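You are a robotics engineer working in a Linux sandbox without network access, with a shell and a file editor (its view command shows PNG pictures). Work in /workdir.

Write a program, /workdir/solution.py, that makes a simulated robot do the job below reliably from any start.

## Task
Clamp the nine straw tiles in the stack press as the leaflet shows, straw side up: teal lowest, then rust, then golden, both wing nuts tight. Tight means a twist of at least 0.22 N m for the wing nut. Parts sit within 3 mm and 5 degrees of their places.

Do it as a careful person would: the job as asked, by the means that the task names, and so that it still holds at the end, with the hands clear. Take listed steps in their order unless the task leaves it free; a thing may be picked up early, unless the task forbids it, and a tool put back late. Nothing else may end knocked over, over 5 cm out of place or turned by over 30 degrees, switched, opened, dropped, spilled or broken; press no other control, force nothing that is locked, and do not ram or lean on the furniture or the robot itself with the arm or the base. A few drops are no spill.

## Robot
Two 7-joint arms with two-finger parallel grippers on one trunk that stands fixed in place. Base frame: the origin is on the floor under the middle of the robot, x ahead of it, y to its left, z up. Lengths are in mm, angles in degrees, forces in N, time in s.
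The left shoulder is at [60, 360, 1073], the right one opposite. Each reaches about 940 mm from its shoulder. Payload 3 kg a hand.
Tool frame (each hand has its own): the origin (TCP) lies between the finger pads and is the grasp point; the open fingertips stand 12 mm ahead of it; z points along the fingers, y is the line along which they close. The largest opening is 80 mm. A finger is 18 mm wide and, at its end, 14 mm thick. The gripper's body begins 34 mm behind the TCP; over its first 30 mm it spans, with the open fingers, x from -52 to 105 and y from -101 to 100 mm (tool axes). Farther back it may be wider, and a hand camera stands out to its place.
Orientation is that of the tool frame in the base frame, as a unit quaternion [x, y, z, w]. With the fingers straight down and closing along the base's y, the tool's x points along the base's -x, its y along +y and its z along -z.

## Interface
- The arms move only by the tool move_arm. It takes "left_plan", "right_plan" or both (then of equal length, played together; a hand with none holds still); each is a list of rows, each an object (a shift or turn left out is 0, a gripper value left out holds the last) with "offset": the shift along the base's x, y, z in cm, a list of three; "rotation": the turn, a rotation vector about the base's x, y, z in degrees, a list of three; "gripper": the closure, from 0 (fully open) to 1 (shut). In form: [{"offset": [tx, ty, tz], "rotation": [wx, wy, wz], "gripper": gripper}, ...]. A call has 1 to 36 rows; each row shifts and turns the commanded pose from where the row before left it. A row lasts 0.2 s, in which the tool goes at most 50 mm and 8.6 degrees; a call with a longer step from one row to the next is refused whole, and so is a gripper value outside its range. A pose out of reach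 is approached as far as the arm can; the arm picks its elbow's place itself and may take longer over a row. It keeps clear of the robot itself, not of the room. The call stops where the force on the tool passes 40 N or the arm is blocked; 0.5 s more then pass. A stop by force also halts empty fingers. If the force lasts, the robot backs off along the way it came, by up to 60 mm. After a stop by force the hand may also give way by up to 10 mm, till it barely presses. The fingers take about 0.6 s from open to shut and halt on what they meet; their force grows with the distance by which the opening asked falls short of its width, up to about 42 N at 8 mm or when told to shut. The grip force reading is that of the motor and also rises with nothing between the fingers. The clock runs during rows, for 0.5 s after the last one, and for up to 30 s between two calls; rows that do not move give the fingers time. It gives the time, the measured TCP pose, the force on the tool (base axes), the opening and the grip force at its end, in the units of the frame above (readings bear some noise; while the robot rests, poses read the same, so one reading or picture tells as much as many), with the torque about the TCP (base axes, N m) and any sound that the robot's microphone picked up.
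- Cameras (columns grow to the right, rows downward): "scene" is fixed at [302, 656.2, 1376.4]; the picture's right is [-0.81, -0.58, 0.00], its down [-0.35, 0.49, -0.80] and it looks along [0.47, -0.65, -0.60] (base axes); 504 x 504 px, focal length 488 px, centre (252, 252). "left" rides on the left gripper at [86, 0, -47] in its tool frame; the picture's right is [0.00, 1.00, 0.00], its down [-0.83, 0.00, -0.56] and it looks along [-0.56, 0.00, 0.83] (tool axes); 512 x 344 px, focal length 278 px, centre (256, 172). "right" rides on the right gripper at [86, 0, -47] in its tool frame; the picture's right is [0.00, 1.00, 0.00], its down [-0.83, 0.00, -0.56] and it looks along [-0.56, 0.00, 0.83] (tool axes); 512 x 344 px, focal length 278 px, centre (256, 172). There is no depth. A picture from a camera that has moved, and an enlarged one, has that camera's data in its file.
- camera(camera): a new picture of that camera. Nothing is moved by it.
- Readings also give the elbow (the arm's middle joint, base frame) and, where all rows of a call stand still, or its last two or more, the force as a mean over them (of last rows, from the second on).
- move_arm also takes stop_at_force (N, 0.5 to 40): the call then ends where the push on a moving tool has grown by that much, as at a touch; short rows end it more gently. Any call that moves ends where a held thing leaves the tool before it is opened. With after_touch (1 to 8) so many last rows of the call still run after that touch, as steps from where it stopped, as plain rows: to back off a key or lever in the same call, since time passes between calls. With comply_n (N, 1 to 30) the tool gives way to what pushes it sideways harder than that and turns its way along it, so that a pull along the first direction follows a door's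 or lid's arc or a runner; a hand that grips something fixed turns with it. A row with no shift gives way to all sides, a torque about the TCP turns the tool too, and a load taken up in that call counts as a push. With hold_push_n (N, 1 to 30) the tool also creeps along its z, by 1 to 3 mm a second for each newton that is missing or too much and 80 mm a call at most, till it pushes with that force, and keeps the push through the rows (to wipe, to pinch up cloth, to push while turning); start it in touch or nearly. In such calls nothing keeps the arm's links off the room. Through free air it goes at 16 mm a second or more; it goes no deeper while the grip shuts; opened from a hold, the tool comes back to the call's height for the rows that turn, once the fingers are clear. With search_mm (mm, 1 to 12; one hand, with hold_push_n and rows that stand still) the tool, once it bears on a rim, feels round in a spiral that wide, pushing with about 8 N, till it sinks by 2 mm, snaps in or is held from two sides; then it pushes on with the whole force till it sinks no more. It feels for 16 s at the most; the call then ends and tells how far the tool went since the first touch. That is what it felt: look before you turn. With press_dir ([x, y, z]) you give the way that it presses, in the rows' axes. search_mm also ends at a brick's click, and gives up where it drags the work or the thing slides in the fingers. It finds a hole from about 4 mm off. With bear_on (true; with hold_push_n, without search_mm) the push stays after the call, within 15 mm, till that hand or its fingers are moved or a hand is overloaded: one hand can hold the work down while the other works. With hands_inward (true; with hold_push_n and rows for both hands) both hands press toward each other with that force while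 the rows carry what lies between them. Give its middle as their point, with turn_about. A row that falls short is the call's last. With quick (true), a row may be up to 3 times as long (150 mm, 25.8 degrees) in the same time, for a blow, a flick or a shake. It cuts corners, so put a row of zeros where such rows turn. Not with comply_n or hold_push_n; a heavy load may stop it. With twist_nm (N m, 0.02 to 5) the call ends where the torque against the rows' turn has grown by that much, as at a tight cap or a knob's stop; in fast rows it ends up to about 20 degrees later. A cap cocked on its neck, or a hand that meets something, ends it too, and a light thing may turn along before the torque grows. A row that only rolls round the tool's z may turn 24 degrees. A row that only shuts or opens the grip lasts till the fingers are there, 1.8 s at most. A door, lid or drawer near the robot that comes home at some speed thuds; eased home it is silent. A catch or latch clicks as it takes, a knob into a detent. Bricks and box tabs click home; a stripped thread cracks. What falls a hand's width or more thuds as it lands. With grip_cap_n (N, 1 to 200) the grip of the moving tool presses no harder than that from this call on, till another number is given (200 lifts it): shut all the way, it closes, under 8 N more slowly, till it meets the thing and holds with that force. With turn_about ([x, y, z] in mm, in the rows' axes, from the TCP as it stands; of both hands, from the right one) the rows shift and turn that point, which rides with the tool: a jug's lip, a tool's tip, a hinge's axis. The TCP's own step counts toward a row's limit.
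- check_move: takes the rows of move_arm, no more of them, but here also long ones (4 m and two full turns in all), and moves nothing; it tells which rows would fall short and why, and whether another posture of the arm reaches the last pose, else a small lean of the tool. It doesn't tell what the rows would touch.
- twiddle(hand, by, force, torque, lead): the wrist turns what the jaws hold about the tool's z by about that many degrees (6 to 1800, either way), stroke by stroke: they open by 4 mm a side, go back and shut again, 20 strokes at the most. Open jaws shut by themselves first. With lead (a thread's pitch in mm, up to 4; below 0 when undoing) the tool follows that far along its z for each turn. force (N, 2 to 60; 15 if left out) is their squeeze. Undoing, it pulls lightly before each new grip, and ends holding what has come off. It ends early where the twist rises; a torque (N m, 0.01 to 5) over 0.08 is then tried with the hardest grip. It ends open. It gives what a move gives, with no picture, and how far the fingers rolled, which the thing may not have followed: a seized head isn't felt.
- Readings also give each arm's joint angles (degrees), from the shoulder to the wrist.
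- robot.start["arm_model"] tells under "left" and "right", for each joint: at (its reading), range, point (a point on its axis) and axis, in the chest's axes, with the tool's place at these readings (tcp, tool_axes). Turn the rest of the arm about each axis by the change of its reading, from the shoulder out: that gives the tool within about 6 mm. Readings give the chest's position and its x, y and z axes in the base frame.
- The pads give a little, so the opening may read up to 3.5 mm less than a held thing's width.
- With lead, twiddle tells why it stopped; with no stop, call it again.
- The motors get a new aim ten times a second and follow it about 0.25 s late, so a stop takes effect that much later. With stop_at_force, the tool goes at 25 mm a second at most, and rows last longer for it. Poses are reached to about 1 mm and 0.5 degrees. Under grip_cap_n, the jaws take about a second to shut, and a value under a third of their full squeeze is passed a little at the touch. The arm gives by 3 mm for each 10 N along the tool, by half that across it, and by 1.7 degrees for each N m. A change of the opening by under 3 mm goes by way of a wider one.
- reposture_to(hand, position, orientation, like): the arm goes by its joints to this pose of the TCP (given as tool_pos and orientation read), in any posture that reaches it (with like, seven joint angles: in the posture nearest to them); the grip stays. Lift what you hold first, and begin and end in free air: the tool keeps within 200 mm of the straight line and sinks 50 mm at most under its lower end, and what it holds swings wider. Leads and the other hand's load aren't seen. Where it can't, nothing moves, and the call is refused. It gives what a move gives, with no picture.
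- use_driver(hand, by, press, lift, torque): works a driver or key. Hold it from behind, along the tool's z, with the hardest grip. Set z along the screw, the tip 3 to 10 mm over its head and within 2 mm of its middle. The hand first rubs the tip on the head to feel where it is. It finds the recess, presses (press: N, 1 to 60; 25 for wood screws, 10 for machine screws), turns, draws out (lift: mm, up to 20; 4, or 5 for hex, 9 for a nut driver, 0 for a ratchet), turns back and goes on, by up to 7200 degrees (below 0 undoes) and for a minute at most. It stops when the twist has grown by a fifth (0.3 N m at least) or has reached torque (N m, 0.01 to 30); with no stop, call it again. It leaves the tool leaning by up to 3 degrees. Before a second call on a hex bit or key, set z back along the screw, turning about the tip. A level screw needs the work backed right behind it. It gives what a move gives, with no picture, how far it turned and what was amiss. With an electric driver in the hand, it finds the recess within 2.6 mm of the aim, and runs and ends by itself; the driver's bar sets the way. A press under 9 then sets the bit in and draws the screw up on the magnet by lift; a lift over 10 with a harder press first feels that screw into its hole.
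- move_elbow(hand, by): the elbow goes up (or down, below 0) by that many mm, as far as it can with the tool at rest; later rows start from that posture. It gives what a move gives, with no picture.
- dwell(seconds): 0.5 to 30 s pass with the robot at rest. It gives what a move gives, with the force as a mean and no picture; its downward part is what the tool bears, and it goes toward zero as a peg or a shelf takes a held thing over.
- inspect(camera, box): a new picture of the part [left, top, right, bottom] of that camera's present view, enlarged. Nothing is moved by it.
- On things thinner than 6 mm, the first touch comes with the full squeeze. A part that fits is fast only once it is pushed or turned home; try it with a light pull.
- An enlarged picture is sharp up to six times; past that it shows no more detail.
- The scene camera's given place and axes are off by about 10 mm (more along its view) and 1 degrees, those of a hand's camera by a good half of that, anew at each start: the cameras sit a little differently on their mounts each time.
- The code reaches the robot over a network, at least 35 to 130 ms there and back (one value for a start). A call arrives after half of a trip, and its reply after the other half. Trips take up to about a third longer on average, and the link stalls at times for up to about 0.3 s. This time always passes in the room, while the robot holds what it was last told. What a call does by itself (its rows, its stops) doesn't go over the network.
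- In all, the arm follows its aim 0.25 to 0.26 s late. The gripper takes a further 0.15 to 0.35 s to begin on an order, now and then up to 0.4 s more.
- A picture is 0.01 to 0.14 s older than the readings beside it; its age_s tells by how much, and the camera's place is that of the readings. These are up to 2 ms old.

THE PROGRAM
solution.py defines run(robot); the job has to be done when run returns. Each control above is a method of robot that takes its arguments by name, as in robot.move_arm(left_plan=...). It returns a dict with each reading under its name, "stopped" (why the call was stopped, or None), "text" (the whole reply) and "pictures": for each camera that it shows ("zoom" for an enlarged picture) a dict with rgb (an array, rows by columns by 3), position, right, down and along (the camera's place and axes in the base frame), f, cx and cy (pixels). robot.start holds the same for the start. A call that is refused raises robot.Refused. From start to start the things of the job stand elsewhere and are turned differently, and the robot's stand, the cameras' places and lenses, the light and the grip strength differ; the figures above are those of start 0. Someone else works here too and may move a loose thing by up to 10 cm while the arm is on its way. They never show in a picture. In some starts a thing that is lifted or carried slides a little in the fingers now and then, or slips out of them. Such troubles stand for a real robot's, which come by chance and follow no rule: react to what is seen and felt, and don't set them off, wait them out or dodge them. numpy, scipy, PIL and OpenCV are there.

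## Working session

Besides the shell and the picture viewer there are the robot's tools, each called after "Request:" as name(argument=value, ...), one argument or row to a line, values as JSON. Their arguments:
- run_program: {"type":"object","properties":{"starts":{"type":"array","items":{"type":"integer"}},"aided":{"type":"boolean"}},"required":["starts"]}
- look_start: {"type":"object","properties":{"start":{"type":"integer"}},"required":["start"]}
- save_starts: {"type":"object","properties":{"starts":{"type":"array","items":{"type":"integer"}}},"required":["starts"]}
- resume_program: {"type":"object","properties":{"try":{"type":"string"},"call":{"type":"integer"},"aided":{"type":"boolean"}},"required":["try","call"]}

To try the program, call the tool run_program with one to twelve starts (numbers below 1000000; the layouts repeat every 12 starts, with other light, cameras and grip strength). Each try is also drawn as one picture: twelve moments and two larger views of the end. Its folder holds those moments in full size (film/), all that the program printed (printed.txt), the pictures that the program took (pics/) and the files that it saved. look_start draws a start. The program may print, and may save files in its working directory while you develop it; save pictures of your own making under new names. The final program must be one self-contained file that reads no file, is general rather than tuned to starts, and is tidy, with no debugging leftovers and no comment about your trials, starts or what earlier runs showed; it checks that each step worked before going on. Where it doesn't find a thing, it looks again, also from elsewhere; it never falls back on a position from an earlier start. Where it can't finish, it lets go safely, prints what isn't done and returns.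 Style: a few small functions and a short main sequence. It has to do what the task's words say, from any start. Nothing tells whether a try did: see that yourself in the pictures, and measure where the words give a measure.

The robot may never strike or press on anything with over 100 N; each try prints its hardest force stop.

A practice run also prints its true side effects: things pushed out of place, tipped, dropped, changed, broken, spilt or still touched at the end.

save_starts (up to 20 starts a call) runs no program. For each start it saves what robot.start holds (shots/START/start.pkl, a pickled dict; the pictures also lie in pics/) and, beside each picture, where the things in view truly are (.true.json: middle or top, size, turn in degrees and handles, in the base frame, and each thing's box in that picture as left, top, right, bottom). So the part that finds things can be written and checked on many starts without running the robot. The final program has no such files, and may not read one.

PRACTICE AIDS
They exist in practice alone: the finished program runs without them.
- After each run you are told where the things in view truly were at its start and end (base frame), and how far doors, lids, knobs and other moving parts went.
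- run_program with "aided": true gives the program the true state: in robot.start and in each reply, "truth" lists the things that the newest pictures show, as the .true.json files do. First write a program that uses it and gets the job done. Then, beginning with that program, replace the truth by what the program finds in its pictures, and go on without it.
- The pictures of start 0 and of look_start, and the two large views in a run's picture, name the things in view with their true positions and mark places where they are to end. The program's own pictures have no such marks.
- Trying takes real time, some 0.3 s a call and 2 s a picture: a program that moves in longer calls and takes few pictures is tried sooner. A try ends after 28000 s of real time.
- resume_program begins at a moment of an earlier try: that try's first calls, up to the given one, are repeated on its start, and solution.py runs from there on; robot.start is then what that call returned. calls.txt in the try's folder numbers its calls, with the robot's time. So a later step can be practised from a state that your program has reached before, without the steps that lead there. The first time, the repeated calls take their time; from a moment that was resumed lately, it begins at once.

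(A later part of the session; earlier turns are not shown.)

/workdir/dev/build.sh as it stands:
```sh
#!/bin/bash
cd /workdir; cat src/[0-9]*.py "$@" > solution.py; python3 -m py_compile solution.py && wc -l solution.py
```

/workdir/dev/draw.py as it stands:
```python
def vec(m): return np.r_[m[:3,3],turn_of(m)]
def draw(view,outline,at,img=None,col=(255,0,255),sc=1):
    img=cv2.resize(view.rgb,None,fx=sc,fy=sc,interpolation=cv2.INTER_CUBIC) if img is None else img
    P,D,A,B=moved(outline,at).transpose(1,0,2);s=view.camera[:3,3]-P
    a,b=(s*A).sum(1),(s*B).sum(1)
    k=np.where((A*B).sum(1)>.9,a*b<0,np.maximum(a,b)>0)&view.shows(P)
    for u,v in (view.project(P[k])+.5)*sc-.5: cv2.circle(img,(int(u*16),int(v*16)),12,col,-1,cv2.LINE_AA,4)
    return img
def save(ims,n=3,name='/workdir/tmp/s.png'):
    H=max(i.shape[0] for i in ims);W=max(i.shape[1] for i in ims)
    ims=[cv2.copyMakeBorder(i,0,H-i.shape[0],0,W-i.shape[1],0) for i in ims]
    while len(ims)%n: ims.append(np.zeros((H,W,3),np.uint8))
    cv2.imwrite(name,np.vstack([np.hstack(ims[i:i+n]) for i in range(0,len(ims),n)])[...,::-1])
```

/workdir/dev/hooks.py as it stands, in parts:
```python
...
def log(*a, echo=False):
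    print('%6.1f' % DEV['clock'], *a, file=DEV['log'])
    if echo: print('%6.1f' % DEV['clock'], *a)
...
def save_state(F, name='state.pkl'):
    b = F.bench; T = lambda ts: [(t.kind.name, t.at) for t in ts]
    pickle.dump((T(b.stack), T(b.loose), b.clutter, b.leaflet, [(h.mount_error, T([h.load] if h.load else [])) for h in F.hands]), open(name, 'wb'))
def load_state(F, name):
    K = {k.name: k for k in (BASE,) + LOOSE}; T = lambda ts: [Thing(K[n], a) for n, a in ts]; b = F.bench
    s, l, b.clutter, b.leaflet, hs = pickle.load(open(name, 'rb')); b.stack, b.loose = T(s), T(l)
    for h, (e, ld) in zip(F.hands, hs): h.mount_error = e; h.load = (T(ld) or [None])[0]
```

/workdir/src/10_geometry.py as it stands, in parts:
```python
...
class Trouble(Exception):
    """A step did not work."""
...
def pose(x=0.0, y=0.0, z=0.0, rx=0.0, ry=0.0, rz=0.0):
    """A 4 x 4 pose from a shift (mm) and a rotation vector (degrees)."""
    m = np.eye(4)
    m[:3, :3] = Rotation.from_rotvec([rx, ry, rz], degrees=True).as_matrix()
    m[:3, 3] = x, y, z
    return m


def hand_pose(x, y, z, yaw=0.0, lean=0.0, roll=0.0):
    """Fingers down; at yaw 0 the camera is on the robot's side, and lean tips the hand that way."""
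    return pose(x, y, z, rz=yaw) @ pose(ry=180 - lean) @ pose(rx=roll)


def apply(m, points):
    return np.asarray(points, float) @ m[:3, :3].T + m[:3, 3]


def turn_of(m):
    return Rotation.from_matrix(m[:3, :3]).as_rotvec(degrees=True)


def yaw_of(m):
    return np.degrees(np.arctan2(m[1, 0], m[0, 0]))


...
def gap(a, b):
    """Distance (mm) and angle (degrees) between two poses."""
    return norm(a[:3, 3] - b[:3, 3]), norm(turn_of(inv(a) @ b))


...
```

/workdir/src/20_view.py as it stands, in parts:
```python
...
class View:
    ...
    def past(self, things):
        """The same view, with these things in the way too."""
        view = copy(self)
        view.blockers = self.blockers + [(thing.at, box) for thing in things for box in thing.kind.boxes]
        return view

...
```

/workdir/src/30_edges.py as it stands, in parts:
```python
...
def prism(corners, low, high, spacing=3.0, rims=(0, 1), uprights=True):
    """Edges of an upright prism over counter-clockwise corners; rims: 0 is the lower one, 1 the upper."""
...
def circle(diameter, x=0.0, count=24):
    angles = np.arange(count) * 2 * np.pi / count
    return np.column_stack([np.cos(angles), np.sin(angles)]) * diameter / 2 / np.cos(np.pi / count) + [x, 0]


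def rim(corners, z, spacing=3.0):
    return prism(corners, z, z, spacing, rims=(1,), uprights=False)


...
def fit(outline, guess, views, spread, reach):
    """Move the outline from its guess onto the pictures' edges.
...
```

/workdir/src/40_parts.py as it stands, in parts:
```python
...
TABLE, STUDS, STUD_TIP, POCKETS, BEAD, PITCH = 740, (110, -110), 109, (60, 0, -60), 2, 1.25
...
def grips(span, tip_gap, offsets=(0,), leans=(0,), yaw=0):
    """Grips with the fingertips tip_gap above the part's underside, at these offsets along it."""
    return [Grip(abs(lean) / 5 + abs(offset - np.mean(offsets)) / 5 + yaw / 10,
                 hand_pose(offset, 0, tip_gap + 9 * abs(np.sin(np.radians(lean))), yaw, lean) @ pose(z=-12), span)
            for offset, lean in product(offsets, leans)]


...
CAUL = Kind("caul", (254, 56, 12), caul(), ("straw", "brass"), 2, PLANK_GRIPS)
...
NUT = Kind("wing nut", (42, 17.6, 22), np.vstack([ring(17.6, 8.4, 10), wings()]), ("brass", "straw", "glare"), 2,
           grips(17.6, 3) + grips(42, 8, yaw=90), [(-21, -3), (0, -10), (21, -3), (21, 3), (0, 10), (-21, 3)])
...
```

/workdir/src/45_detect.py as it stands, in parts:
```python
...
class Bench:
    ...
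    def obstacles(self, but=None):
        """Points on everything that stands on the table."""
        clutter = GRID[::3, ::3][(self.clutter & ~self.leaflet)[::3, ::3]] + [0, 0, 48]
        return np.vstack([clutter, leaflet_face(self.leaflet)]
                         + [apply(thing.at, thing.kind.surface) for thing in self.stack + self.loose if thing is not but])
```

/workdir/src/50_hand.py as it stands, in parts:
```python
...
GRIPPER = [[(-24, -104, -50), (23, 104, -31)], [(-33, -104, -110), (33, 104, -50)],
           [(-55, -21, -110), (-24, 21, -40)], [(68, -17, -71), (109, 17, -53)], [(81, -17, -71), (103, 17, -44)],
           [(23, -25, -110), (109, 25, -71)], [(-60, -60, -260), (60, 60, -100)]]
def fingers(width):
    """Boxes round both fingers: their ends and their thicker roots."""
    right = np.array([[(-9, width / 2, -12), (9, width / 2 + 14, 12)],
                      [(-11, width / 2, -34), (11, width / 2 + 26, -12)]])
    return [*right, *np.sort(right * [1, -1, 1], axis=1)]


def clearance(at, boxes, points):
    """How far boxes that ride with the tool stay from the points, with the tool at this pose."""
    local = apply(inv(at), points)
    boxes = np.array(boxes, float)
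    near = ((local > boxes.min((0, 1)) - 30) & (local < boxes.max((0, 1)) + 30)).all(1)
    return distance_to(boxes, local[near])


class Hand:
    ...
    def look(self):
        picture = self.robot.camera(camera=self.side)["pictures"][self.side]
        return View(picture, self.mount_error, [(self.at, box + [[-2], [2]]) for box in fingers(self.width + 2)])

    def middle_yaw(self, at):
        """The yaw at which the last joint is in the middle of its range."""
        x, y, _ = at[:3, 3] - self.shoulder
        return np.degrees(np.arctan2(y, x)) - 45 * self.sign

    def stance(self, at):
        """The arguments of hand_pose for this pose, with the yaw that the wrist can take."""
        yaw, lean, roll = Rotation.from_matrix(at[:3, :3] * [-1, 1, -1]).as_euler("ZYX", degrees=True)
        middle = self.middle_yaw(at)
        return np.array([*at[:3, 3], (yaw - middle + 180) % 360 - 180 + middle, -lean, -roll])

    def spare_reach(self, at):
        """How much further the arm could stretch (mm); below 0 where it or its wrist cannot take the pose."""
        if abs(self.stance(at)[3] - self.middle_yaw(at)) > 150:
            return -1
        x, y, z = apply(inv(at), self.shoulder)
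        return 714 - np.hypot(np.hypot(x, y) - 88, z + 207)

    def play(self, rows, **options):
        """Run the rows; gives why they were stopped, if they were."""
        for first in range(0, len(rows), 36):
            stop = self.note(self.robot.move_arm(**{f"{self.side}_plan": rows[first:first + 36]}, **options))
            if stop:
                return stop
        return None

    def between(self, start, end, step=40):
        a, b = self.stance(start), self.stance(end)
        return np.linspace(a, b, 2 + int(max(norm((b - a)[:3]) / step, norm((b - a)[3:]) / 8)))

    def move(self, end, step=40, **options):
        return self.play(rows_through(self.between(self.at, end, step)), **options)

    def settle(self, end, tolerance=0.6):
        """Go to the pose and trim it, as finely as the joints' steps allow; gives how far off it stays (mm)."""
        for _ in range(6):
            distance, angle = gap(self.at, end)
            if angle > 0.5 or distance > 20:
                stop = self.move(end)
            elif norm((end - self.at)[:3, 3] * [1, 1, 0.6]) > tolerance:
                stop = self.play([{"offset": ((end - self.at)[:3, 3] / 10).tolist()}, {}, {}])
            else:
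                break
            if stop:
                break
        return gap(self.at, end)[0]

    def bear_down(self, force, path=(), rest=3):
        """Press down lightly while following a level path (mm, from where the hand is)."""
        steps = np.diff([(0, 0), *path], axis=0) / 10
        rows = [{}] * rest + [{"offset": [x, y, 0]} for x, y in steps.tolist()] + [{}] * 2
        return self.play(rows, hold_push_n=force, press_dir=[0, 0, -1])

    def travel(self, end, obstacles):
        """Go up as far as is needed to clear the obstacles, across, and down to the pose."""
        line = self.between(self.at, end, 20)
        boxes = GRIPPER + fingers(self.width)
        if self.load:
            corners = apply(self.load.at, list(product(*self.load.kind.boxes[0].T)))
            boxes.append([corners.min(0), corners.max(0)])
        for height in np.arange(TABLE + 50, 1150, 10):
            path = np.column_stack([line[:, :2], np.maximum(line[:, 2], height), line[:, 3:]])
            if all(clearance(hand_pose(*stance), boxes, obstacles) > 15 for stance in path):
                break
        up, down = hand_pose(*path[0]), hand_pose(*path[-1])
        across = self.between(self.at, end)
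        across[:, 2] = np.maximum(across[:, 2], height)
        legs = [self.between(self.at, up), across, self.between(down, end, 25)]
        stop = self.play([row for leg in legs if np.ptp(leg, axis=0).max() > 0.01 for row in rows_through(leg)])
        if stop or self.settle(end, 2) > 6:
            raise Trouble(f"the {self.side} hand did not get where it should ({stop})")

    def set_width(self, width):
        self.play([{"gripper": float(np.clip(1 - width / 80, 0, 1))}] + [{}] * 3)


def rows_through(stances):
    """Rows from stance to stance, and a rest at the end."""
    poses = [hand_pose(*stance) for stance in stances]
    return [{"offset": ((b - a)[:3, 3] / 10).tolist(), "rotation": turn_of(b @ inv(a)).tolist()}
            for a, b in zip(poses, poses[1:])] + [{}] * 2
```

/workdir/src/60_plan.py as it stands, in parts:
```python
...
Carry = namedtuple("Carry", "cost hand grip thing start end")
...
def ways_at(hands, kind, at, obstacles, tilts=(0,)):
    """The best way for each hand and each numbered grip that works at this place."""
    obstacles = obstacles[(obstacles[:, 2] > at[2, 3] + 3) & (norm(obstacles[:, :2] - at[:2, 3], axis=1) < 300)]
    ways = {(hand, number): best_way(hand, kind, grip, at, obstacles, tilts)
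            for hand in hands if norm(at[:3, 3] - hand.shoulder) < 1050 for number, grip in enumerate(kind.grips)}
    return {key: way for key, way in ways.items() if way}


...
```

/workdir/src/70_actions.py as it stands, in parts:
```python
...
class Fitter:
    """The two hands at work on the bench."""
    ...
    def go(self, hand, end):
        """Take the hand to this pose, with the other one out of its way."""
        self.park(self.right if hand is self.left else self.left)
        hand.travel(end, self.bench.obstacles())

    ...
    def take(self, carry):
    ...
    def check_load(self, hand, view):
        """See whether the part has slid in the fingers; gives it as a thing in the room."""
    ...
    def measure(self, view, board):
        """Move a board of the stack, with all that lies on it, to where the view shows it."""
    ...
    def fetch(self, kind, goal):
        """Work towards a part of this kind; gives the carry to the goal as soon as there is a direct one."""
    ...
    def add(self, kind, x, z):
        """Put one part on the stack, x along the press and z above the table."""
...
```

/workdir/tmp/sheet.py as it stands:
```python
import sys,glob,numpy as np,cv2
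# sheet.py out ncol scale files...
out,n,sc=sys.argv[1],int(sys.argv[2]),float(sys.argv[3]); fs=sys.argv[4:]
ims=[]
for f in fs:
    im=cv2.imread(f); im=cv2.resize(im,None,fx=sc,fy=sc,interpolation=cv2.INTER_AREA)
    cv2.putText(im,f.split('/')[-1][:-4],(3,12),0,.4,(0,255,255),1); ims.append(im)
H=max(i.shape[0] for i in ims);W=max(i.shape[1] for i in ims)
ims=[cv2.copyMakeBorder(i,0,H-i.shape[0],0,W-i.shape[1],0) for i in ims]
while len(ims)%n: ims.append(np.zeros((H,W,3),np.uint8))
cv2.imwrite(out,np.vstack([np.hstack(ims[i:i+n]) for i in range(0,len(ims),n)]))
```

View /workdir/tmp/s.png

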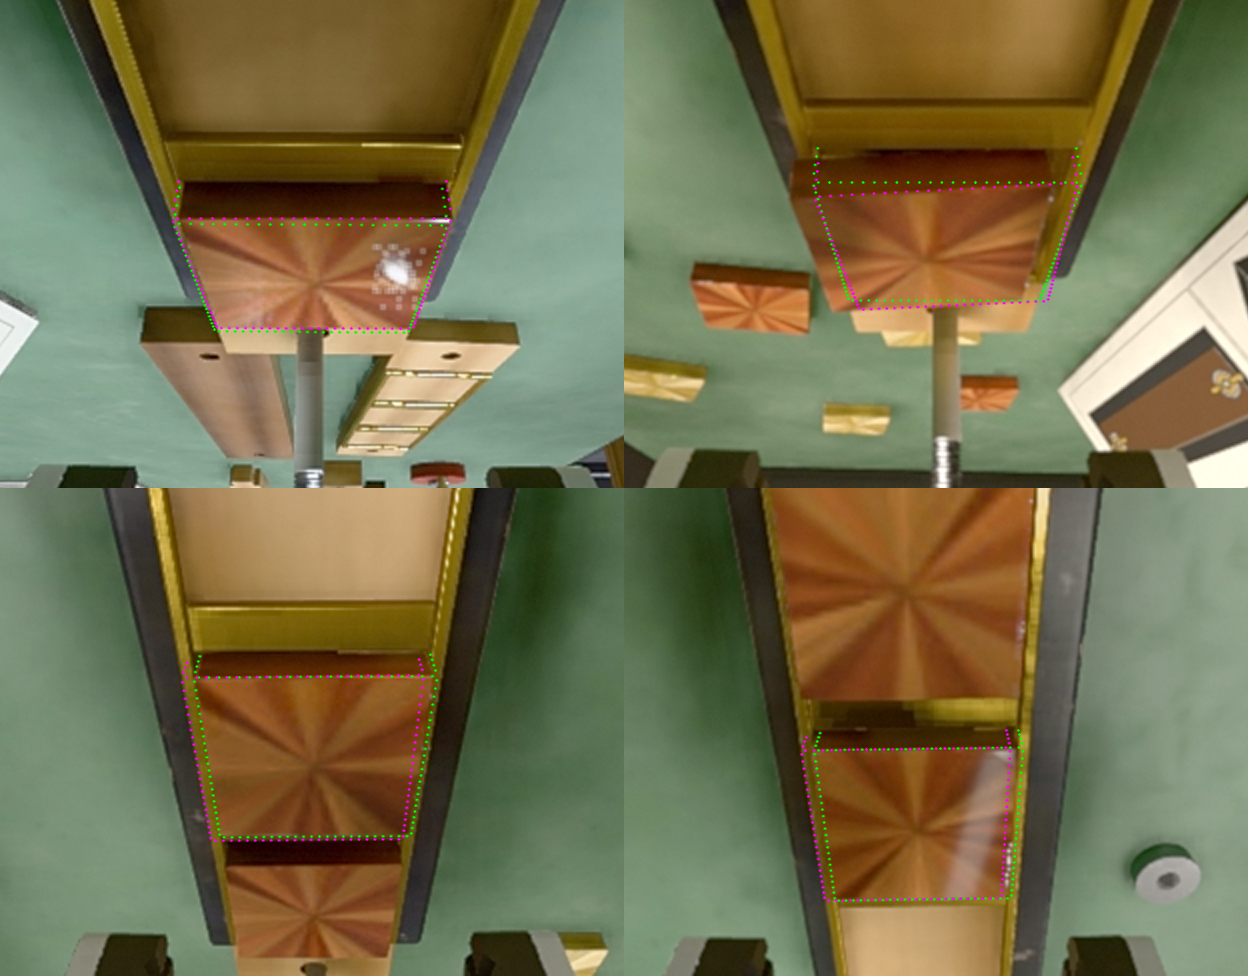

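```bash
cd /workdir && cat dev/e6.py | cut -c1-220; cat runs/009_start0/printed.txt | cut -c1-420 | head -30
```

```text
def run(robot):
    F = Fitter(robot); b = F.bench; load_state(F, '/workdir/runs/007_start0/state.pkl')
    h = F.right; base = pose(776.4, -6.7, 740.2, rz=87.6)
    tool = base @ pose(-66, 0, 22) @ hand_pose(0, 0, 16, 0, -10)
    def circ(radii, n=8):
        pts = [(0, 0)] + [(r * np.cos(a), r * np.sin(a)) for r in radii for a in np.arange(n) * 2 * np.pi / n] + [(0, 0)]
        return [{'offset': [dx / 10, dy / 10, 0]} for dx, dy in np.diff(pts, axis=0).tolist()] + [{}] * 2
    def fine(t):
        for _ in range(4):
            if norm((t - h.at)[:2, 3]) < .5: break
            h.play([{'offset': ((t - h.at)[:3, 3] / 10).tolist()}, {}, {}])
    h.move(pose(z=20) @ tool); h.move(tool); fine(tool); h.set_width(0)
    for mode in ('plain', 'circle', 'search'):
        for d in ((1.4, 0), (0, -1.4), (-1.3, 1.3), (1.8, 1.)):
            h.move(pose(z=4) @ h.at); t = base @ pose(*d, 4) @ inv(base) @ tool; fine(t); c0 = DEV['clock']
            p = lambda: apply(inv(base), h.at[:3, 3] - tool[:3, 3] + base[:3, 3]).round(1).tolist()
            s = p()
            if mode == 'plain': st = h.play([{}] * 5, hold_push_n=4, press_dir=[0, 0, -1])
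            if mode == 'circle': st = h.play([{}] * 3 + circ((1.2, 2.0)), hold_push_n=4, press_dir=[0, 0, -1])
            if mode == 'search': st = h.play([{}] * 3, hold_push_n=6, press_dir=[0, 0, -1], search_mm=3)
            log(mode, s, '->', p(), h.force, h.moment.round(2).tolist(), 'dt %.1f' % (DEV['clock'] - c0), st, h.reply['text'][:260] if mode == 'search' and d[0] == 0 else '', echo=True)
    h.set_width(58); h.move(pose(z=45) @ h.at); h.look()
 150.6 plain [1.1, 0.4, 4.6] -> [0.7, 0.2, 1.8] [-0.6 -1.5  2.8] [0.09, 0.09, 0.07] dt 1.6 None 
 156.9 plain [0.1, -1.8, 4.8] -> [0.3, -1.9, 2.4] [-2.3 -0.9  2.9] [0.01, -0.07, 0.0] dt 1.6 None 
 162.1 plain [-1.4, 1.1, 4.2] -> [-1.1, 0.5, 0.5] [0.1 0.3 1.8] [0.01, 0.05, 0.0] dt 1.6 None 
 168.4 plain [1.9, 0.5, 3.9] -> [2.3, 0.0, 2.7] [-0.5 -0.4  2.8] [0.09, 0.09, -0.05] dt 1.6 None 
 179.3 circle [1.7, -0.4, 4.5] -> [0.5, -0.7, 0.5] [-0.6 -2.8  4. ] [-0.01, 0.0, 0.05] dt 5.0 None 
 187.8 circle [0.3, -1.3, 4.7] -> [-0.4, -1.0, 0.4] [-5.3 -2.7  4. ] [0.0, 0.0, 0.02] dt 5.0 None 
 198.6 circle [-1.8, 1.1, 3.5] -> [-1.1, 0.5, 0.4] [1.1 1.5 3.7] [-0.02, 0.02, -0.02] dt 4.9 None 
 209.5 circle [2.0, 0.8, 3.8] -> [0.5, -0.1, 0.4] [ 0.4 -3.5  4.3] [0.0, 0.0, -0.04] dt 5.0 None 
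 220.7 search [1.6, 0.2, 4.7] -> [0.2, 0.4, 0.5] [ 0.9 -0.9  5.3] [-0.01, 0.02, -0.04] dt 7.6 stopped in row 3 (right hand): it sank and bears again, or is held from two sides; the commanded pose is now the measured one 
 240.3 search [-0.1, -1.1, 4.2] -> [0.2, 0.8, 0.4] [0.4 0.2 5.2] [0.06, 0.01, -0.05] dt 14.9 stopped in row 3 (right hand): it sank and bears again, or is held from two sides; the commanded pose is now the measured one clock: 240.3
left_tool_pos: [500.6, 400.3, 1030.4]
left_orientation: [-0.001, 1.0, -0.002, 0.0]
left_ft_force: [0.1, 0.6, -0.2]
left_mean force: [-0.01, 0.03, 0.0]
left_moment: [0.0, 0.01, 0.04]
left_width: 80.0
left_finger_force: 0.0
left_joint angles: [-3.8,
 255.3 search [-1.5, 1.1, 4.4] -> [-0.7, 1.2, 0.5] [0.8 0.8 5. ] [0.0, 0.01, 0.03] dt 12.7 stopped in row 3 (right hand): it sank and bears again, or is held from two sides; the commanded pose is now the measured one 
 265.0 search [1.7, 1.4, 3.9] -> [0.0, -0.2, 0.4] [-0.2  0.1  5.5] [0.03, 0.01, -0.04] dt 7.3 stopped in row 3 (right hand): it sank and bears again, or is held from two sides; the commanded pose is now the measured one 
```

```bash
cd /workdir
tail -1 runs/011_start6/calls.txt; cat > dev/x.py <<'E'

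def run(robot):
    F = Fitter(robot); b = F.bench; load_state(F, '/workdir/runs/011_start6/state.pkl')
    base = b.stack[0]; h = F.left
    nut = max((t for t in b.loose if t.kind is NUT), key=lambda t: t.at[1, 3])
    stud = apply(base.at, [110, 0, STUD_TIP]); mid = h.middle_yaw(pose(*stud))
    grip = NUT.grips[0]
    starts = ways_at([h], NUT, nut.at, b.obstacles(nut)); log(list(starts.items()), echo=False)
    goal = pose(*stud, rz=mid + 90)
    F.take(Carry(0, h, grip, nut, starts[h, 0].at, goal))
    F.go(h, pose(z=12) @ goal @ inv(h.load.at))
    view = h.look(); held = F.check_load(h, view)
    tip = np.vstack([prism(circle(8), -25, -2, rims=()), rim(circle(5.5), 0, 1)])
    at, share = fit(tip, pose(*stud), [view.past([held])], (3, 3, 3, .01, .01, .01), 4)
    log('tip', at[:3, 3] - stud, share, echo=True)
    h.settle(pose(z=3) @ goal @ inv(h.load.at)); h.look()
    def show(tag, stop): log(tag, h.stance(h.at)[[0, 1, 3]], 'level %.1f' % ((h.at @ h.load.at)[2, 3] - base.at[2, 3]), 'w', h.width, h.force, h.moment.round(2).tolist(), (stop or '')[:120], echo=True)
    show('over', None)
    show('search', h.play([{}] * 3, hold_push_n=4, press_dir=[0, 0, -1], search_mm=3)); h.look()
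    for k in range(3):
        show('turn', h.play([{'rotation': [0, 0, -12]}] * 5 + [{}] * 2, hold_push_n=4))
    h.look()
    save_state(F)
E
dev/build.sh dev/hooks.py dev/x.py
```

```text
371 772.4 s camera
986 solution.py
```

Request:
resume_program(
  try="011_start6",
  call=371,
)

```text
start 6: the program ran to its end; ended at 810 s after 20 calls; force stops 4, the hardest at 40 N; side effects: stack nut1 is still touched; stack base is still touched; picture: runs/014_start6/film.png
truly, at the start (base frame, mm): iron press base middle [773.0, -26.0, 795.0], turned -78.0 degrees; teal straw tile middle [757.0, -309.0, 745.0], turned -105.0 degrees; teal straw tile middle [625.0, -189.0, 745.0], turned -109.0 degrees; teal straw tile middle [840.0, -424.0, 745.0], turned -99.0 degrees; beaded caul middle [652.0, 267.0, 747.0], turned -83.0 degrees; rust straw tile middle [654.0, -389.0, 745.0], turned -87.0 degrees; rust straw tile middle [743.0, -227.0, 745.0], turned -73.0 degrees; rust straw tile middle [870.0, -322.0, 745.0], turned -100.0 degrees; beaded caul middle [762.0, 279.0, 747.0], turned -85.0 degrees; golden straw tile middle [828.0, -227.0, 745.0], turned -74.0 degrees; golden straw tile middle [652.0, -303.0, 745.0], turned -105.0 degrees; golden straw tile middle [753.0, -431.0, 745.0], turned -57.0 degrees; dark pressure bar middle [879.0, 322.0, 749.0], turned -88.0 degrees; thick washer middle [668.0, 107.0, 744.0], turned -88.0 degrees; thick washer middle [670.0, 19.0, 744.0], turned -71.0 degrees; wing nut middle [622.0, -2.0, 751.0], turned -70.0 degrees
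truly, at the end (base frame, mm): iron press base middle [755.0, -2.0, 795.0], turned -77.0 degrees; teal straw tile middle [755.0, -2.0, 767.0], turned 103.0 degrees; teal straw tile middle [741.0, 56.0, 767.0], turned -77.0 degrees; teal straw tile middle [769.0, -61.0, 767.0], turned -167.0 degrees; beaded caul middle [754.0, -2.0, 779.0], turned -77.0 degrees; rust straw tile middle [755.0, -2.0, 789.0], turned 13.0 degrees; rust straw tile middle [767.0, -60.0, 789.0], turned -167.0 degrees; rust straw tile middle [691.0, -119.0, 745.0], turned 13.0 degrees; beaded caul middle [755.0, -2.0, 802.0], turned -77.0 degrees; golden straw tile middle [737.0, 71.0, 811.0], turned 108.0 degrees; golden straw tile middle [755.0, -1.0, 812.0], turned 103.0 degrees; golden straw tile middle [753.0, -431.0, 745.0], turned -57.0 degrees; dark pressure bar middle [834.0, 0.0, 749.0], turned 103.0 degrees; thick washer middle [668.0, 108.0, 744.0], turned -86.0 degrees; thick washer middle [670.0, 19.0, 744.0], turned -71.0 degrees; wing nut middle [750.0, 76.0, 827.0], turned -156.0 degrees
 794.5 tip [-0.3 -0.1  0. ] 0.3076923076923077
 797.0 over [750.7  83.5  23.2] level 112.0 w 16.8 [-0.1  0.4 -0.4] [-0.02, -0.01, 0.0] 
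 804.3 search [753.9  82.9  22.5] level 76.3 w 16.8 [ 0.9 -0.2  1.3] [0.03, 0.0, -0.02] stopped in row 3 (left hand): it sank and bears again, or is held from two sides; the commanded pose is now the measured
 806.3 turn [755.   82.2 -37.8] level 75.8 w 16.8 [-0.6  0.4  4. ] [-0.03, 0.02, 0.0] 
 808.2 turn [755.3  82.1 -97.7] level 75.9 w 16.8 [ 0.9 -0.9  3.8] [-0.04, -0.01, 0.0] 
 810.0 turn [ 750.9   77.1 -156. ] level 79.2 w 16.8 [ -6.5 -10.6  11.1] [0.07, 0.05, -0.02] stopped in row 7 (left hand): the force on the tool passed its limit at 40 N (the readings are from after the stop); the
```

```bash
cd /workdir && python3 - <<'E'
p='src/50_hand.py';s=open(p).read()
old=s[s.index('    def travel(self'):s.index('    def set_width')]
new='''    def drawn_in(self, stance):
        """The stance, brought as much nearer to the shoulder as its reach asks."""
        inward = np.r_[self.shoulder[:2] - stance[:2], 0, 0, 0, 0]
        return stance + inward / norm(inward) * 1.2 * max(0, -self.spare_reach(hand_pose(*stance)))

    def travel(self, end, obstacles):
        """Go up as far as is needed to clear the obstacles, across, and down to the pose."""
        boxes = GRIPPER + fingers(self.width)
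        if self.load:
            corners = apply(self.load.at, list(product(*self.load.kind.boxes[0].T)))
            boxes.append([corners.min(0), corners.max(0)])
        line = self.between(self.at, end, 30)
        for height in np.arange(TABLE + 50, 1150, 10):
            path = np.array([self.drawn_in(np.r_[x, y, max(z, height), turn]) for x, y, z, *turn in line])
            if all(clearance(hand_pose(*stance), boxes, obstacles) > 18 for stance in path):
                break
        stop = self.play(rows_through(self.between(self.at, hand_pose(*path[0]))) + rows_through(path))
        if stop or gap(self.at, hand_pose(*path[-1]))[0] > 10 or self.settle(end, 2) > 6:
            raise Trouble(f"the {self.side} hand did not get where it should ({stop})")

'''
s=s.replace(old,new)
old=s[s.index('    def settle(self'):s.index('    def bear_down')]
new='''    def settle(self, end, tolerance=0.6, point=(0, 0, 0)):
        """Go to the pose and trim a point of the tool, as finely as the joints' steps allow; gives its miss (mm)."""
        for _ in range(6):
            miss = apply(end, point) - apply(self.at, point)
            if gap(self.at, end)[1] > 0.5 or norm(miss) > 20:
                stop = self.move(end, 25)
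            elif norm(miss * [1, 1, 0.6]) > tolerance:
                stop = self.play([{"offset": (miss / 10).tolist()}, {}, {}])
            else:
                break
            if stop:
                raise Trouble(f"the {self.side} hand was stopped ({stop})")
        return norm(apply(end, point) - apply(self.at, point))

'''
s=s.replace(old,new)
s=s.replace('''        return np.linspace(a, b, 2 + int(max(norm((b - a)[:3]) / step, norm((b - a)[3:]) / 8)))''','''        return np.linspace(a, b, 2 + int(max(norm((b - a)[:3]) / step, norm((b - a)[3:]) / 7)))''')
open(p,'w').write(s)
E
cat > dev/x.py <<'E'

def nut_test(F):
    b = F.bench; base = b.stack[0]; h = F.left
    nut = max((t for t in b.loose if t.kind is NUT), key=lambda t: t.at[1, 3])
    stud = apply(base.at, [110, 0, STUD_TIP]); mid = h.middle_yaw(pose(*stud))
    grip = NUT.grips[0]
    starts = ways_at([h], NUT, nut.at, b.obstacles(nut))
    goal = pose(*stud, rz=mid + 90)
    F.take(Carry(0, h, grip, nut, starts[h, 0].at, goal))
    F.go(h, pose(z=12) @ goal @ inv(h.load.at))
    view = h.look(); held = F.check_load(h, view)
    h.settle(pose(z=3) @ goal @ inv(h.load.at)); h.look()
    def show(tag, stop): log(tag, h.stance(h.at)[[0, 1, 3]], 'level %.1f' % ((h.at @ h.load.at)[2, 3] - base.at[2, 3]), 'w', h.width, h.force, h.moment.round(2).tolist(), (stop or '')[30:90], echo=True)
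    show('over', None)
    show('search', h.play([{}] * 3, hold_push_n=4, press_dir=[0, 0, -1], search_mm=3)); h.look()
    for k in range(2):
        show('turn', h.play([{'rotation': [0, 0, -15]}] * 6 + [{}] * 2, hold_push_n=4))
    for k in range(3):
        h.set_width(60); h.look(); h.play([{'rotation': [0, 0, 22.5]}] * 8 + [{}] * 2); h.set_width(0); show('grip', None)
        show('turn', h.play([{'rotation': [0, 0, -15]}] * 12 + [{}] * 2, hold_push_n=3, twist_nm=0.15))
    show('pull', h.play([{'offset': [0, 0, .05]}] * 8 + [{}] * 2, stop_at_force=5))
    h.set_width(60); h.move(pose(z=30) @ h.at); h.look()

def plank_test(F):
    b = F.bench; base = b.stack[0]
    carry = F.fetch(CAUL, base.at @ pose(z=60)); h = carry.hand
    F.go(h, pose(z=65) @ carry.end @ carry.grip.tool); F.measure(h.look(), base)
    place = pose(z=60, rz=round(yaw_of(inv(base.at) @ carry.end)))
    F.take(carry)
    for dx, dy, dyaw in [(0, 0, 0), (0, 0, .8), (0, 0, -.8), (2, 0, 0), (0, 2, 0), (-2, -1, .5), (0, 0, 0)]:
        F.go(h, pose(z=65) @ base.at @ place @ inv(h.load.at))
        before = h.load.at; F.check_load(h, h.look())
        tool = base.at @ place @ pose(dx, dy, rz=dyaw) @ inv(h.load.at)
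        h.settle(pose(z=STUD_TIP + 3 - 60) @ tool, point=h.load.at[:3, 3])
        f0, m0 = h.force, h.moment; z0 = h.at[2, 3]
        t = np.arange(35); ramp = np.minimum(1, np.minimum(t, 34 - t) / 3)
        path = np.c_[1.5 * ramp * np.cos(t * np.pi / 4), 1.5 * ramp * np.sin(t * np.pi / 4), -0.28 * t, .7 * ramp * np.sin(t * np.pi / 3), 0 * t, 0 * t]
        s1 = h.play(rows_through(h.stance(h.at) + path), stop_at_force=15)
        r = lambda: (h.force - f0, (h.moment - m0).round(2).tolist())
        log('plank', (dx, dy, dyaw), 'pitch was %.1f' % turn_of(inv(before) @ h.load.at)[1], 'down %.1f' % (z0 - h.at[2, 3]), *r(), (s1 or '')[:20], echo=True)
        a = h.stance(h.at); s2 = h.play([{}] * 6, comply_n=1); log('   comply', h.stance(h.at) - a, *r(), (s2 or '')[:60], echo=True)
        s3 = h.move(pose(z=tool[2, 3] - h.at[2, 3] - 20) @ h.at, 4, stop_at_force=15)
        log('   end', round(h.at[2, 3] - tool[2, 3] + 20, 1), *r(), (s3 or '')[:20], echo=True)
        h.move(pose(z=z0 + 5 - h.at[2, 3]) @ h.at, 8)

def run(robot):
    n = int(os.getcwd().split('start')[-1])
    F = Fitter(robot); load_state(F, '/workdir/runs/011_start%d/state_22_60.pkl' % n)
    (nut_test if n == 6 else plank_test)(F)
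E
dev/build.sh dev/hooks.py dev/x.py
```

```text
1013 solution.py
```

Request:
run_program(
  starts=[6,1],
)

```text
start 6: the program ran to its end; ended at 73 s after 40 calls; force stops 0; side effects: none; picture: runs/015_start6/film.png
truly, at the start (base frame, mm): iron press base middle [773.0, -26.0, 795.0], turned -78.0 degrees; teal straw tile middle [757.0, -309.0, 745.0], turned -105.0 degrees; teal straw tile middle [625.0, -189.0, 745.0], turned -109.0 degrees; teal straw tile middle [840.0, -424.0, 745.0], turned -99.0 degrees; beaded caul middle [652.0, 267.0, 747.0], turned -83.0 degrees; rust straw tile middle [654.0, -389.0, 745.0], turned -87.0 degrees; rust straw tile middle [743.0, -227.0, 745.0], turned -73.0 degrees; rust straw tile middle [870.0, -322.0, 745.0], turned -100.0 degrees; beaded caul middle [762.0, 279.0, 747.0], turned -85.0 degrees; golden straw tile middle [828.0, -227.0, 745.0], turned -74.0 degrees; golden straw tile middle [652.0, -303.0, 745.0], turned -105.0 degrees; golden straw tile middle [753.0, -431.0, 745.0], turned -57.0 degrees; dark pressure bar middle [879.0, 322.0, 749.0], turned -88.0 degrees; thick washer middle [668.0, 107.0, 744.0], turned -88.0 degrees; thick washer middle [670.0, 19.0, 744.0], turned -71.0 degrees; wing nut middle [622.0, -2.0, 751.0], turned -70.0 degrees
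truly, at the end (base frame, mm): iron press base middle [773.0, -25.0, 795.0], turned -78.0 degrees; teal straw tile middle [757.0, -309.0, 745.0], turned -105.0 degrees; teal straw tile middle [625.0, -189.0, 745.0], turned -109.0 degrees; teal straw tile middle [840.0, -424.0, 745.0], turned -99.0 degrees; beaded caul middle [652.0, 267.0, 747.0], turned -83.0 degrees; rust straw tile middle [654.0, -389.0, 745.0], turned -87.0 degrees; rust straw tile middle [743.0, -227.0, 745.0], turned -73.0 degrees; rust straw tile middle [870.0, -322.0, 745.0], turned -100.0 degrees; beaded caul middle [762.0, 279.0, 747.0], turned -85.0 degrees; golden straw tile middle [828.0, -227.0, 745.0], turned -74.0 degrees; golden straw tile middle [652.0, -303.0, 745.0], turned -105.0 degrees; golden straw tile middle [753.0, -431.0, 745.0], turned -57.0 degrees; dark pressure bar middle [879.0, 322.0, 749.0], turned -88.0 degrees; thick washer middle [668.0, 107.0, 744.0], turned -88.0 degrees; thick washer middle [670.0, 19.0, 744.0], turned -71.0 degrees; wing nut middle [751.0, 82.0, 857.0], turned 45.0 degrees
  28.3 over [749.2  81.7  22.8] level 111.5 w 15.8 [-6.5 -0.9 -0.7] [0.0, 0.06, -0.03] 
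  32.3 search [749.4  81.8  22.8] level 110.4 w 15.8 [-2.7 -1.1  3.5] [0.0, -0.01, 0.02] it sank and bears again, or is held from two sides; the comm
  34.5 turn [750.   83.4 -67.2] level 109.6 w 15.8 [-0.2  2.8  3.1] [0.02, 0.03, 0.06] 
  36.6 turn [ 751.4   83.  -157. ] level 109.5 w 15.8 [ 3.8 -0.3  3.2] [-0.1, -0.05, 0.0] 
  43.6 grip [749.7  82.1  22.6] level 106.5 w 16.0 [-0.2  0.3  0.2] [-0.01, 0.0, -0.03] 
  46.9 turn [ 751.1   82.6 -157.2] level 106.0 w 16.0 [1.4 2.6 3. ] [0.03, 0.06, 0.01] 
  53.9 grip [749.6  81.8  22.7] level 103.4 w 15.9 [-0.5  0.7 -0.1] [0.0, 0.0, 0.01] 
  57.2 turn [ 751.5   82.5 -157.4] level 102.7 w 15.9 [1.9 2.7 2. ] [-0.1, -0.01, -0.04] 
  64.3 grip [749.4  81.9  22.8] level 100.4 w 16.1 [-0.8  1.1  0.4] [0.02, 0.01, 0.01] 
  67.7 turn [ 751.6   82.7 -157.6] level 99.8 w 16.1 [3.2 2.5 2.2] [0.02, 0.03, 0.02] 
  70.0 pull [ 751.6   82.7 -157.6] level 99.8 w 16.1 [0.1 1.6 1. ] [0.02, 0.03, 0.02] the force on the tool changed by as much as was asked; the c

start 1: the program ran to its end; ended at 183 s after 84 calls; force stops 0; side effects: stack caul2 is still touched; picture: runs/015_start1/film.png
truly, at the start (base frame, mm): iron press base middle [773.0, -3.0, 795.0], turned -83.0 degrees; teal straw tile middle [761.0, -302.0, 745.0], turned -77.0 degrees; teal straw tile middle [618.0, -214.0, 745.0], turned -95.0 degrees; teal straw tile middle [900.0, -414.0, 745.0], turned -87.0 degrees; beaded caul middle [651.0, 263.0, 747.0], turned -86.0 degrees; rust straw tile middle [654.0, -428.0, 745.0], turned -87.0 degrees; rust straw tile middle [712.0, -196.0, 745.0], turned -94.0 degrees; rust straw tile middle [835.0, -324.0, 745.0], turned -87.0 degrees; beaded caul middle [747.0, 291.0, 747.0], turned -83.0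 degrees; golden straw tile middle [791.0, -204.0, 745.0], turned -78.0 degrees; golden straw tile middle [634.0, -317.0, 745.0], turned -112.0 degrees; golden straw tile middle [755.0, -401.0, 745.0], turned -93.0 degrees; dark pressure bar middle [895.0, 284.0, 749.0], turned -76.0 degrees; thick washer middle [593.0, 58.0, 744.0], turned -97.0 degrees; thick washer middle [676.0, -45.0, 744.0], turned -84.0 degrees; wing nut middle [629.0, -16.0, 751.0], turned -79.0 degrees
truly, at the end (base frame, mm): iron press base middle [773.0, -3.0, 795.0], turned -83.0 degrees; teal straw tile middle [761.0, -302.0, 745.0], turned -77.0 degrees; teal straw tile middle [618.0, -214.0, 745.0], turned -95.0 degrees; teal straw tile middle [900.0, -414.0, 745.0], turned -87.0 degrees; beaded caul middle [651.0, 263.0, 747.0], turned -86.0 degrees; rust straw tile middle [654.0, -428.0, 745.0], turned -87.0 degrees; rust straw tile middle [712.0, -196.0, 745.0], turned -94.0 degrees; rust straw tile middle [835.0, -324.0, 745.0], turned -87.0 degrees; beaded caul middle [773.0, -3.0, 868.0], turned -82.0 degrees; golden straw tile middle [791.0, -204.0, 745.0], turned -78.0 degrees; golden straw tile middle [634.0, -317.0, 745.0], turned -112.0 degrees; golden straw tile middle [755.0, -401.0, 745.0], turned -93.0 degrees; dark pressure bar middle [895.0, 284.0, 749.0], turned -76.0 degrees; thick washer middle [593.0, 58.0, 744.0], turned -97.0 degrees; thick washer middle [676.0, -45.0, 744.0], turned -84.0 degrees; wing nut middle [629.0, -16.0, 751.0], turned -79.0 degrees
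  37.9 plank (0, 0, 0) pitch was -1.1 down 10.4 [0.2 0.1 0. ] [-0.02, -0.04, 0.0] 
  39.7    comply [0. 0. 0. 0. 0. 0.] [ 0.   0.2 -0.1] [0.01, -0.04, -0.02] 
  43.9    end 1.1 [-0.6  0.  -0.1] [-0.01, -0.02, 0.01] 
  65.2 plank (0, 0, 0.8) pitch was -0.6 down 10.3 [-2.   0.2  0.8] [-0.07, -0.03, -0.35] 
  67.0    comply [0. 0. 0. 0. 0. 0.] [-2.2 -0.7  0.7] [-0.05, -0.03, -0.4] 
  70.1    end 26.5 [-1.8  0.6  1.8] [-0.19, -0.03, -0.28] stopped in row 13 (l
  75.5 slide 7.6 [ 0.6  0.1  5.5  0.  -5.2 -0.4]
  89.6 plank (0, 0, -0.8) pitch was -5.2 down 10.1 [ 1.3  0.  -0.1] [0.01, -0.06, 0.21] 
  91.4    comply [0.  0.  0.2 0.  0.  0. ] [ 1.4 -0.3  0.1] [-0.04, -0.04, 0.18] 
  95.6    end -0.2 [ 0.9 -0.2  0.3] [-0.02, -0.02, 0.16] 
 115.0 plank (2, 0, 0) pitch was -0.0 down 11.6 [-0.2  2.3  0.5] [-0.02, -0.03, 0.05] 
 116.8    comply [0. 0. 0. 0. 0. 0.] [-0.1  2.5  0.8] [-0.05, -0.01, 0.03] 
 119.0    end 43.8 [0.2 0.6 2.6] [-0.04, 0.01, 0.0] stopped in row 8 (le
 136.0 plank (0, 2, 0) pitch was -0.7 down 9.3 [-4.   0.7  0.5] [0.04, 0.01, -0.06] 
 137.8    comply [ 0.   0.   0.   0.  -0.2 -0. ] [-3.3  0.5  0.4] [0.03, -0.03, -0.04] 
 140.0    end 43.8 [-4.6  0.8  1.4] [0.02, 0.04, -0.04] stopped in row 8 (le
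 155.8 plank (-2, -1, 0.5) pitch was -0.9 down 9.6 [-0.3 -0.   1. ] [-0.16, -0.05, -0.2] 
 157.6    comply [ 0.   0.   0.   0.1 -0.  -0. ] [0.  0.3 1.2] [-0.12, 0.01, -0.19] 
 159.9    end 43.7 [0.4 2.1 1.7] [-0.36, -0.03, 0.02] stopped in row 8 (le
 175.8 plank (0, 0, 0) pitch was -0.3 down 9.8 [-0.2  0.1 -0.3] [-0.02, -0.02, -0.01] 
 177.6    comply [ 0.1 -0.1  0.1  0.   0.   0. ] [ 0.3  0.1 -0.2] [0.01, 0.0, 0.02] 
 180.7    end 27.0 [-1.6  2.5  1.9] [-0.08, 0.02, 0.01] stopped in row 12 (l
```

```bash
cd /workdir
grep -E "fit|slide|take" runs/015_start6/dev.txt | cut -c1-150 | sed 's/  */ /g'; ls runs/015_start6/pics | grep png | tr '\n' ' '; P=$(ls runs/015_start6/pics/*left.png | tail -6); python3 tmp/sheet.py tmp/s.png 3 0.85 $(echo $P | cut -d' ' -f1,2,3,6) runs/015_start6/fit002.jpg 2>&1 | tail -1; python3 - <<'E'
import cv2,glob,numpy as np
P=sorted(glob.glob('/workdir/runs/015_start6/pics/*left.png'))[1:]
ims=[cv2.resize(cv2.imread(p)[110:344,130:382],None,fx=1.6,fy=1.6,interpolation=cv2.INTER_CUBIC) for p in [P[i] for i in (0,1,2,3,4,-2)]]
cv2.imwrite('/workdir/tmp/s.png',np.vstack([np.hstack(ims[:3]),np.hstack(ims[3:])]))
E
```

```text
 9.0 l take.go 16 [623.2 -1.1 799.9 -70.6 -0.1 -0.2] w 27.8 F [ 0.2 -0.2 0.1] M [0.01, 0.0, -0.02] q [ 18 43 15 98 -16 40 -27] el [ 313 25
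 9.0 fit 1 look_closely.refit change [-0.99, -2.12, 1.6, -0.0, -0.0, 0.37] share 0.89 at [621.2 -0.9 741.5 -0. 0. -70.3]
 10.4 l take.settle 3 [621.3 -0.7 782.7 -70.6 -0.1 -0.2] w 27.8 F [ 0.2 -0.1 -0.5] M [0.03, 0.04, -0.02] q [ 18 45 15 97 -17 39 -27] el [ 318
 12.5 l take.move 8 {'stop_at_force': 5} [622.2 -1.3 756.5 -70.3 -0. 0.2] w 27.8 F [ 0.1 -0.1 -0.3] M [-0.01, -0.01, 0.02] q [ 19 48 14 96 -1
 13.7 l take.settle 3 [621.2 -0.4 756.8 -70.3 -0. 0.2] w 27.8 F [-0.1 -0.1 -0.1] M [0.03, -0.03, 0.03] q [ 19 48 14 96 -17 37 -26] el [ 326
 17.2 l take.move 6 [620.6 -1.1 801.7 -70.3 -0. 0.2] w 17.0 F [-0. 0.2 -0.4] M [-0.01, -0.01, -0.01] q [ 18 43 15 98 -16 40 -27] el [ 314
 23.4 fit 2 check_load. change [-2.94, 0.46, 1.21, -0.08, 1.32, -0.16] share 0.77 at [746.3 81.3 862.5 -0.1 1.4 23.3]
 23.4 slide 1.7 [-2.9 0.5 1.2 -0.1 1.3 -0.2]
000_left.png 000_right.png 000_scene.png 005_left.png 016_left.png 022_left.png 024_left.png 029_left.png 036_left.png 043_left.png 052_left.png 
```

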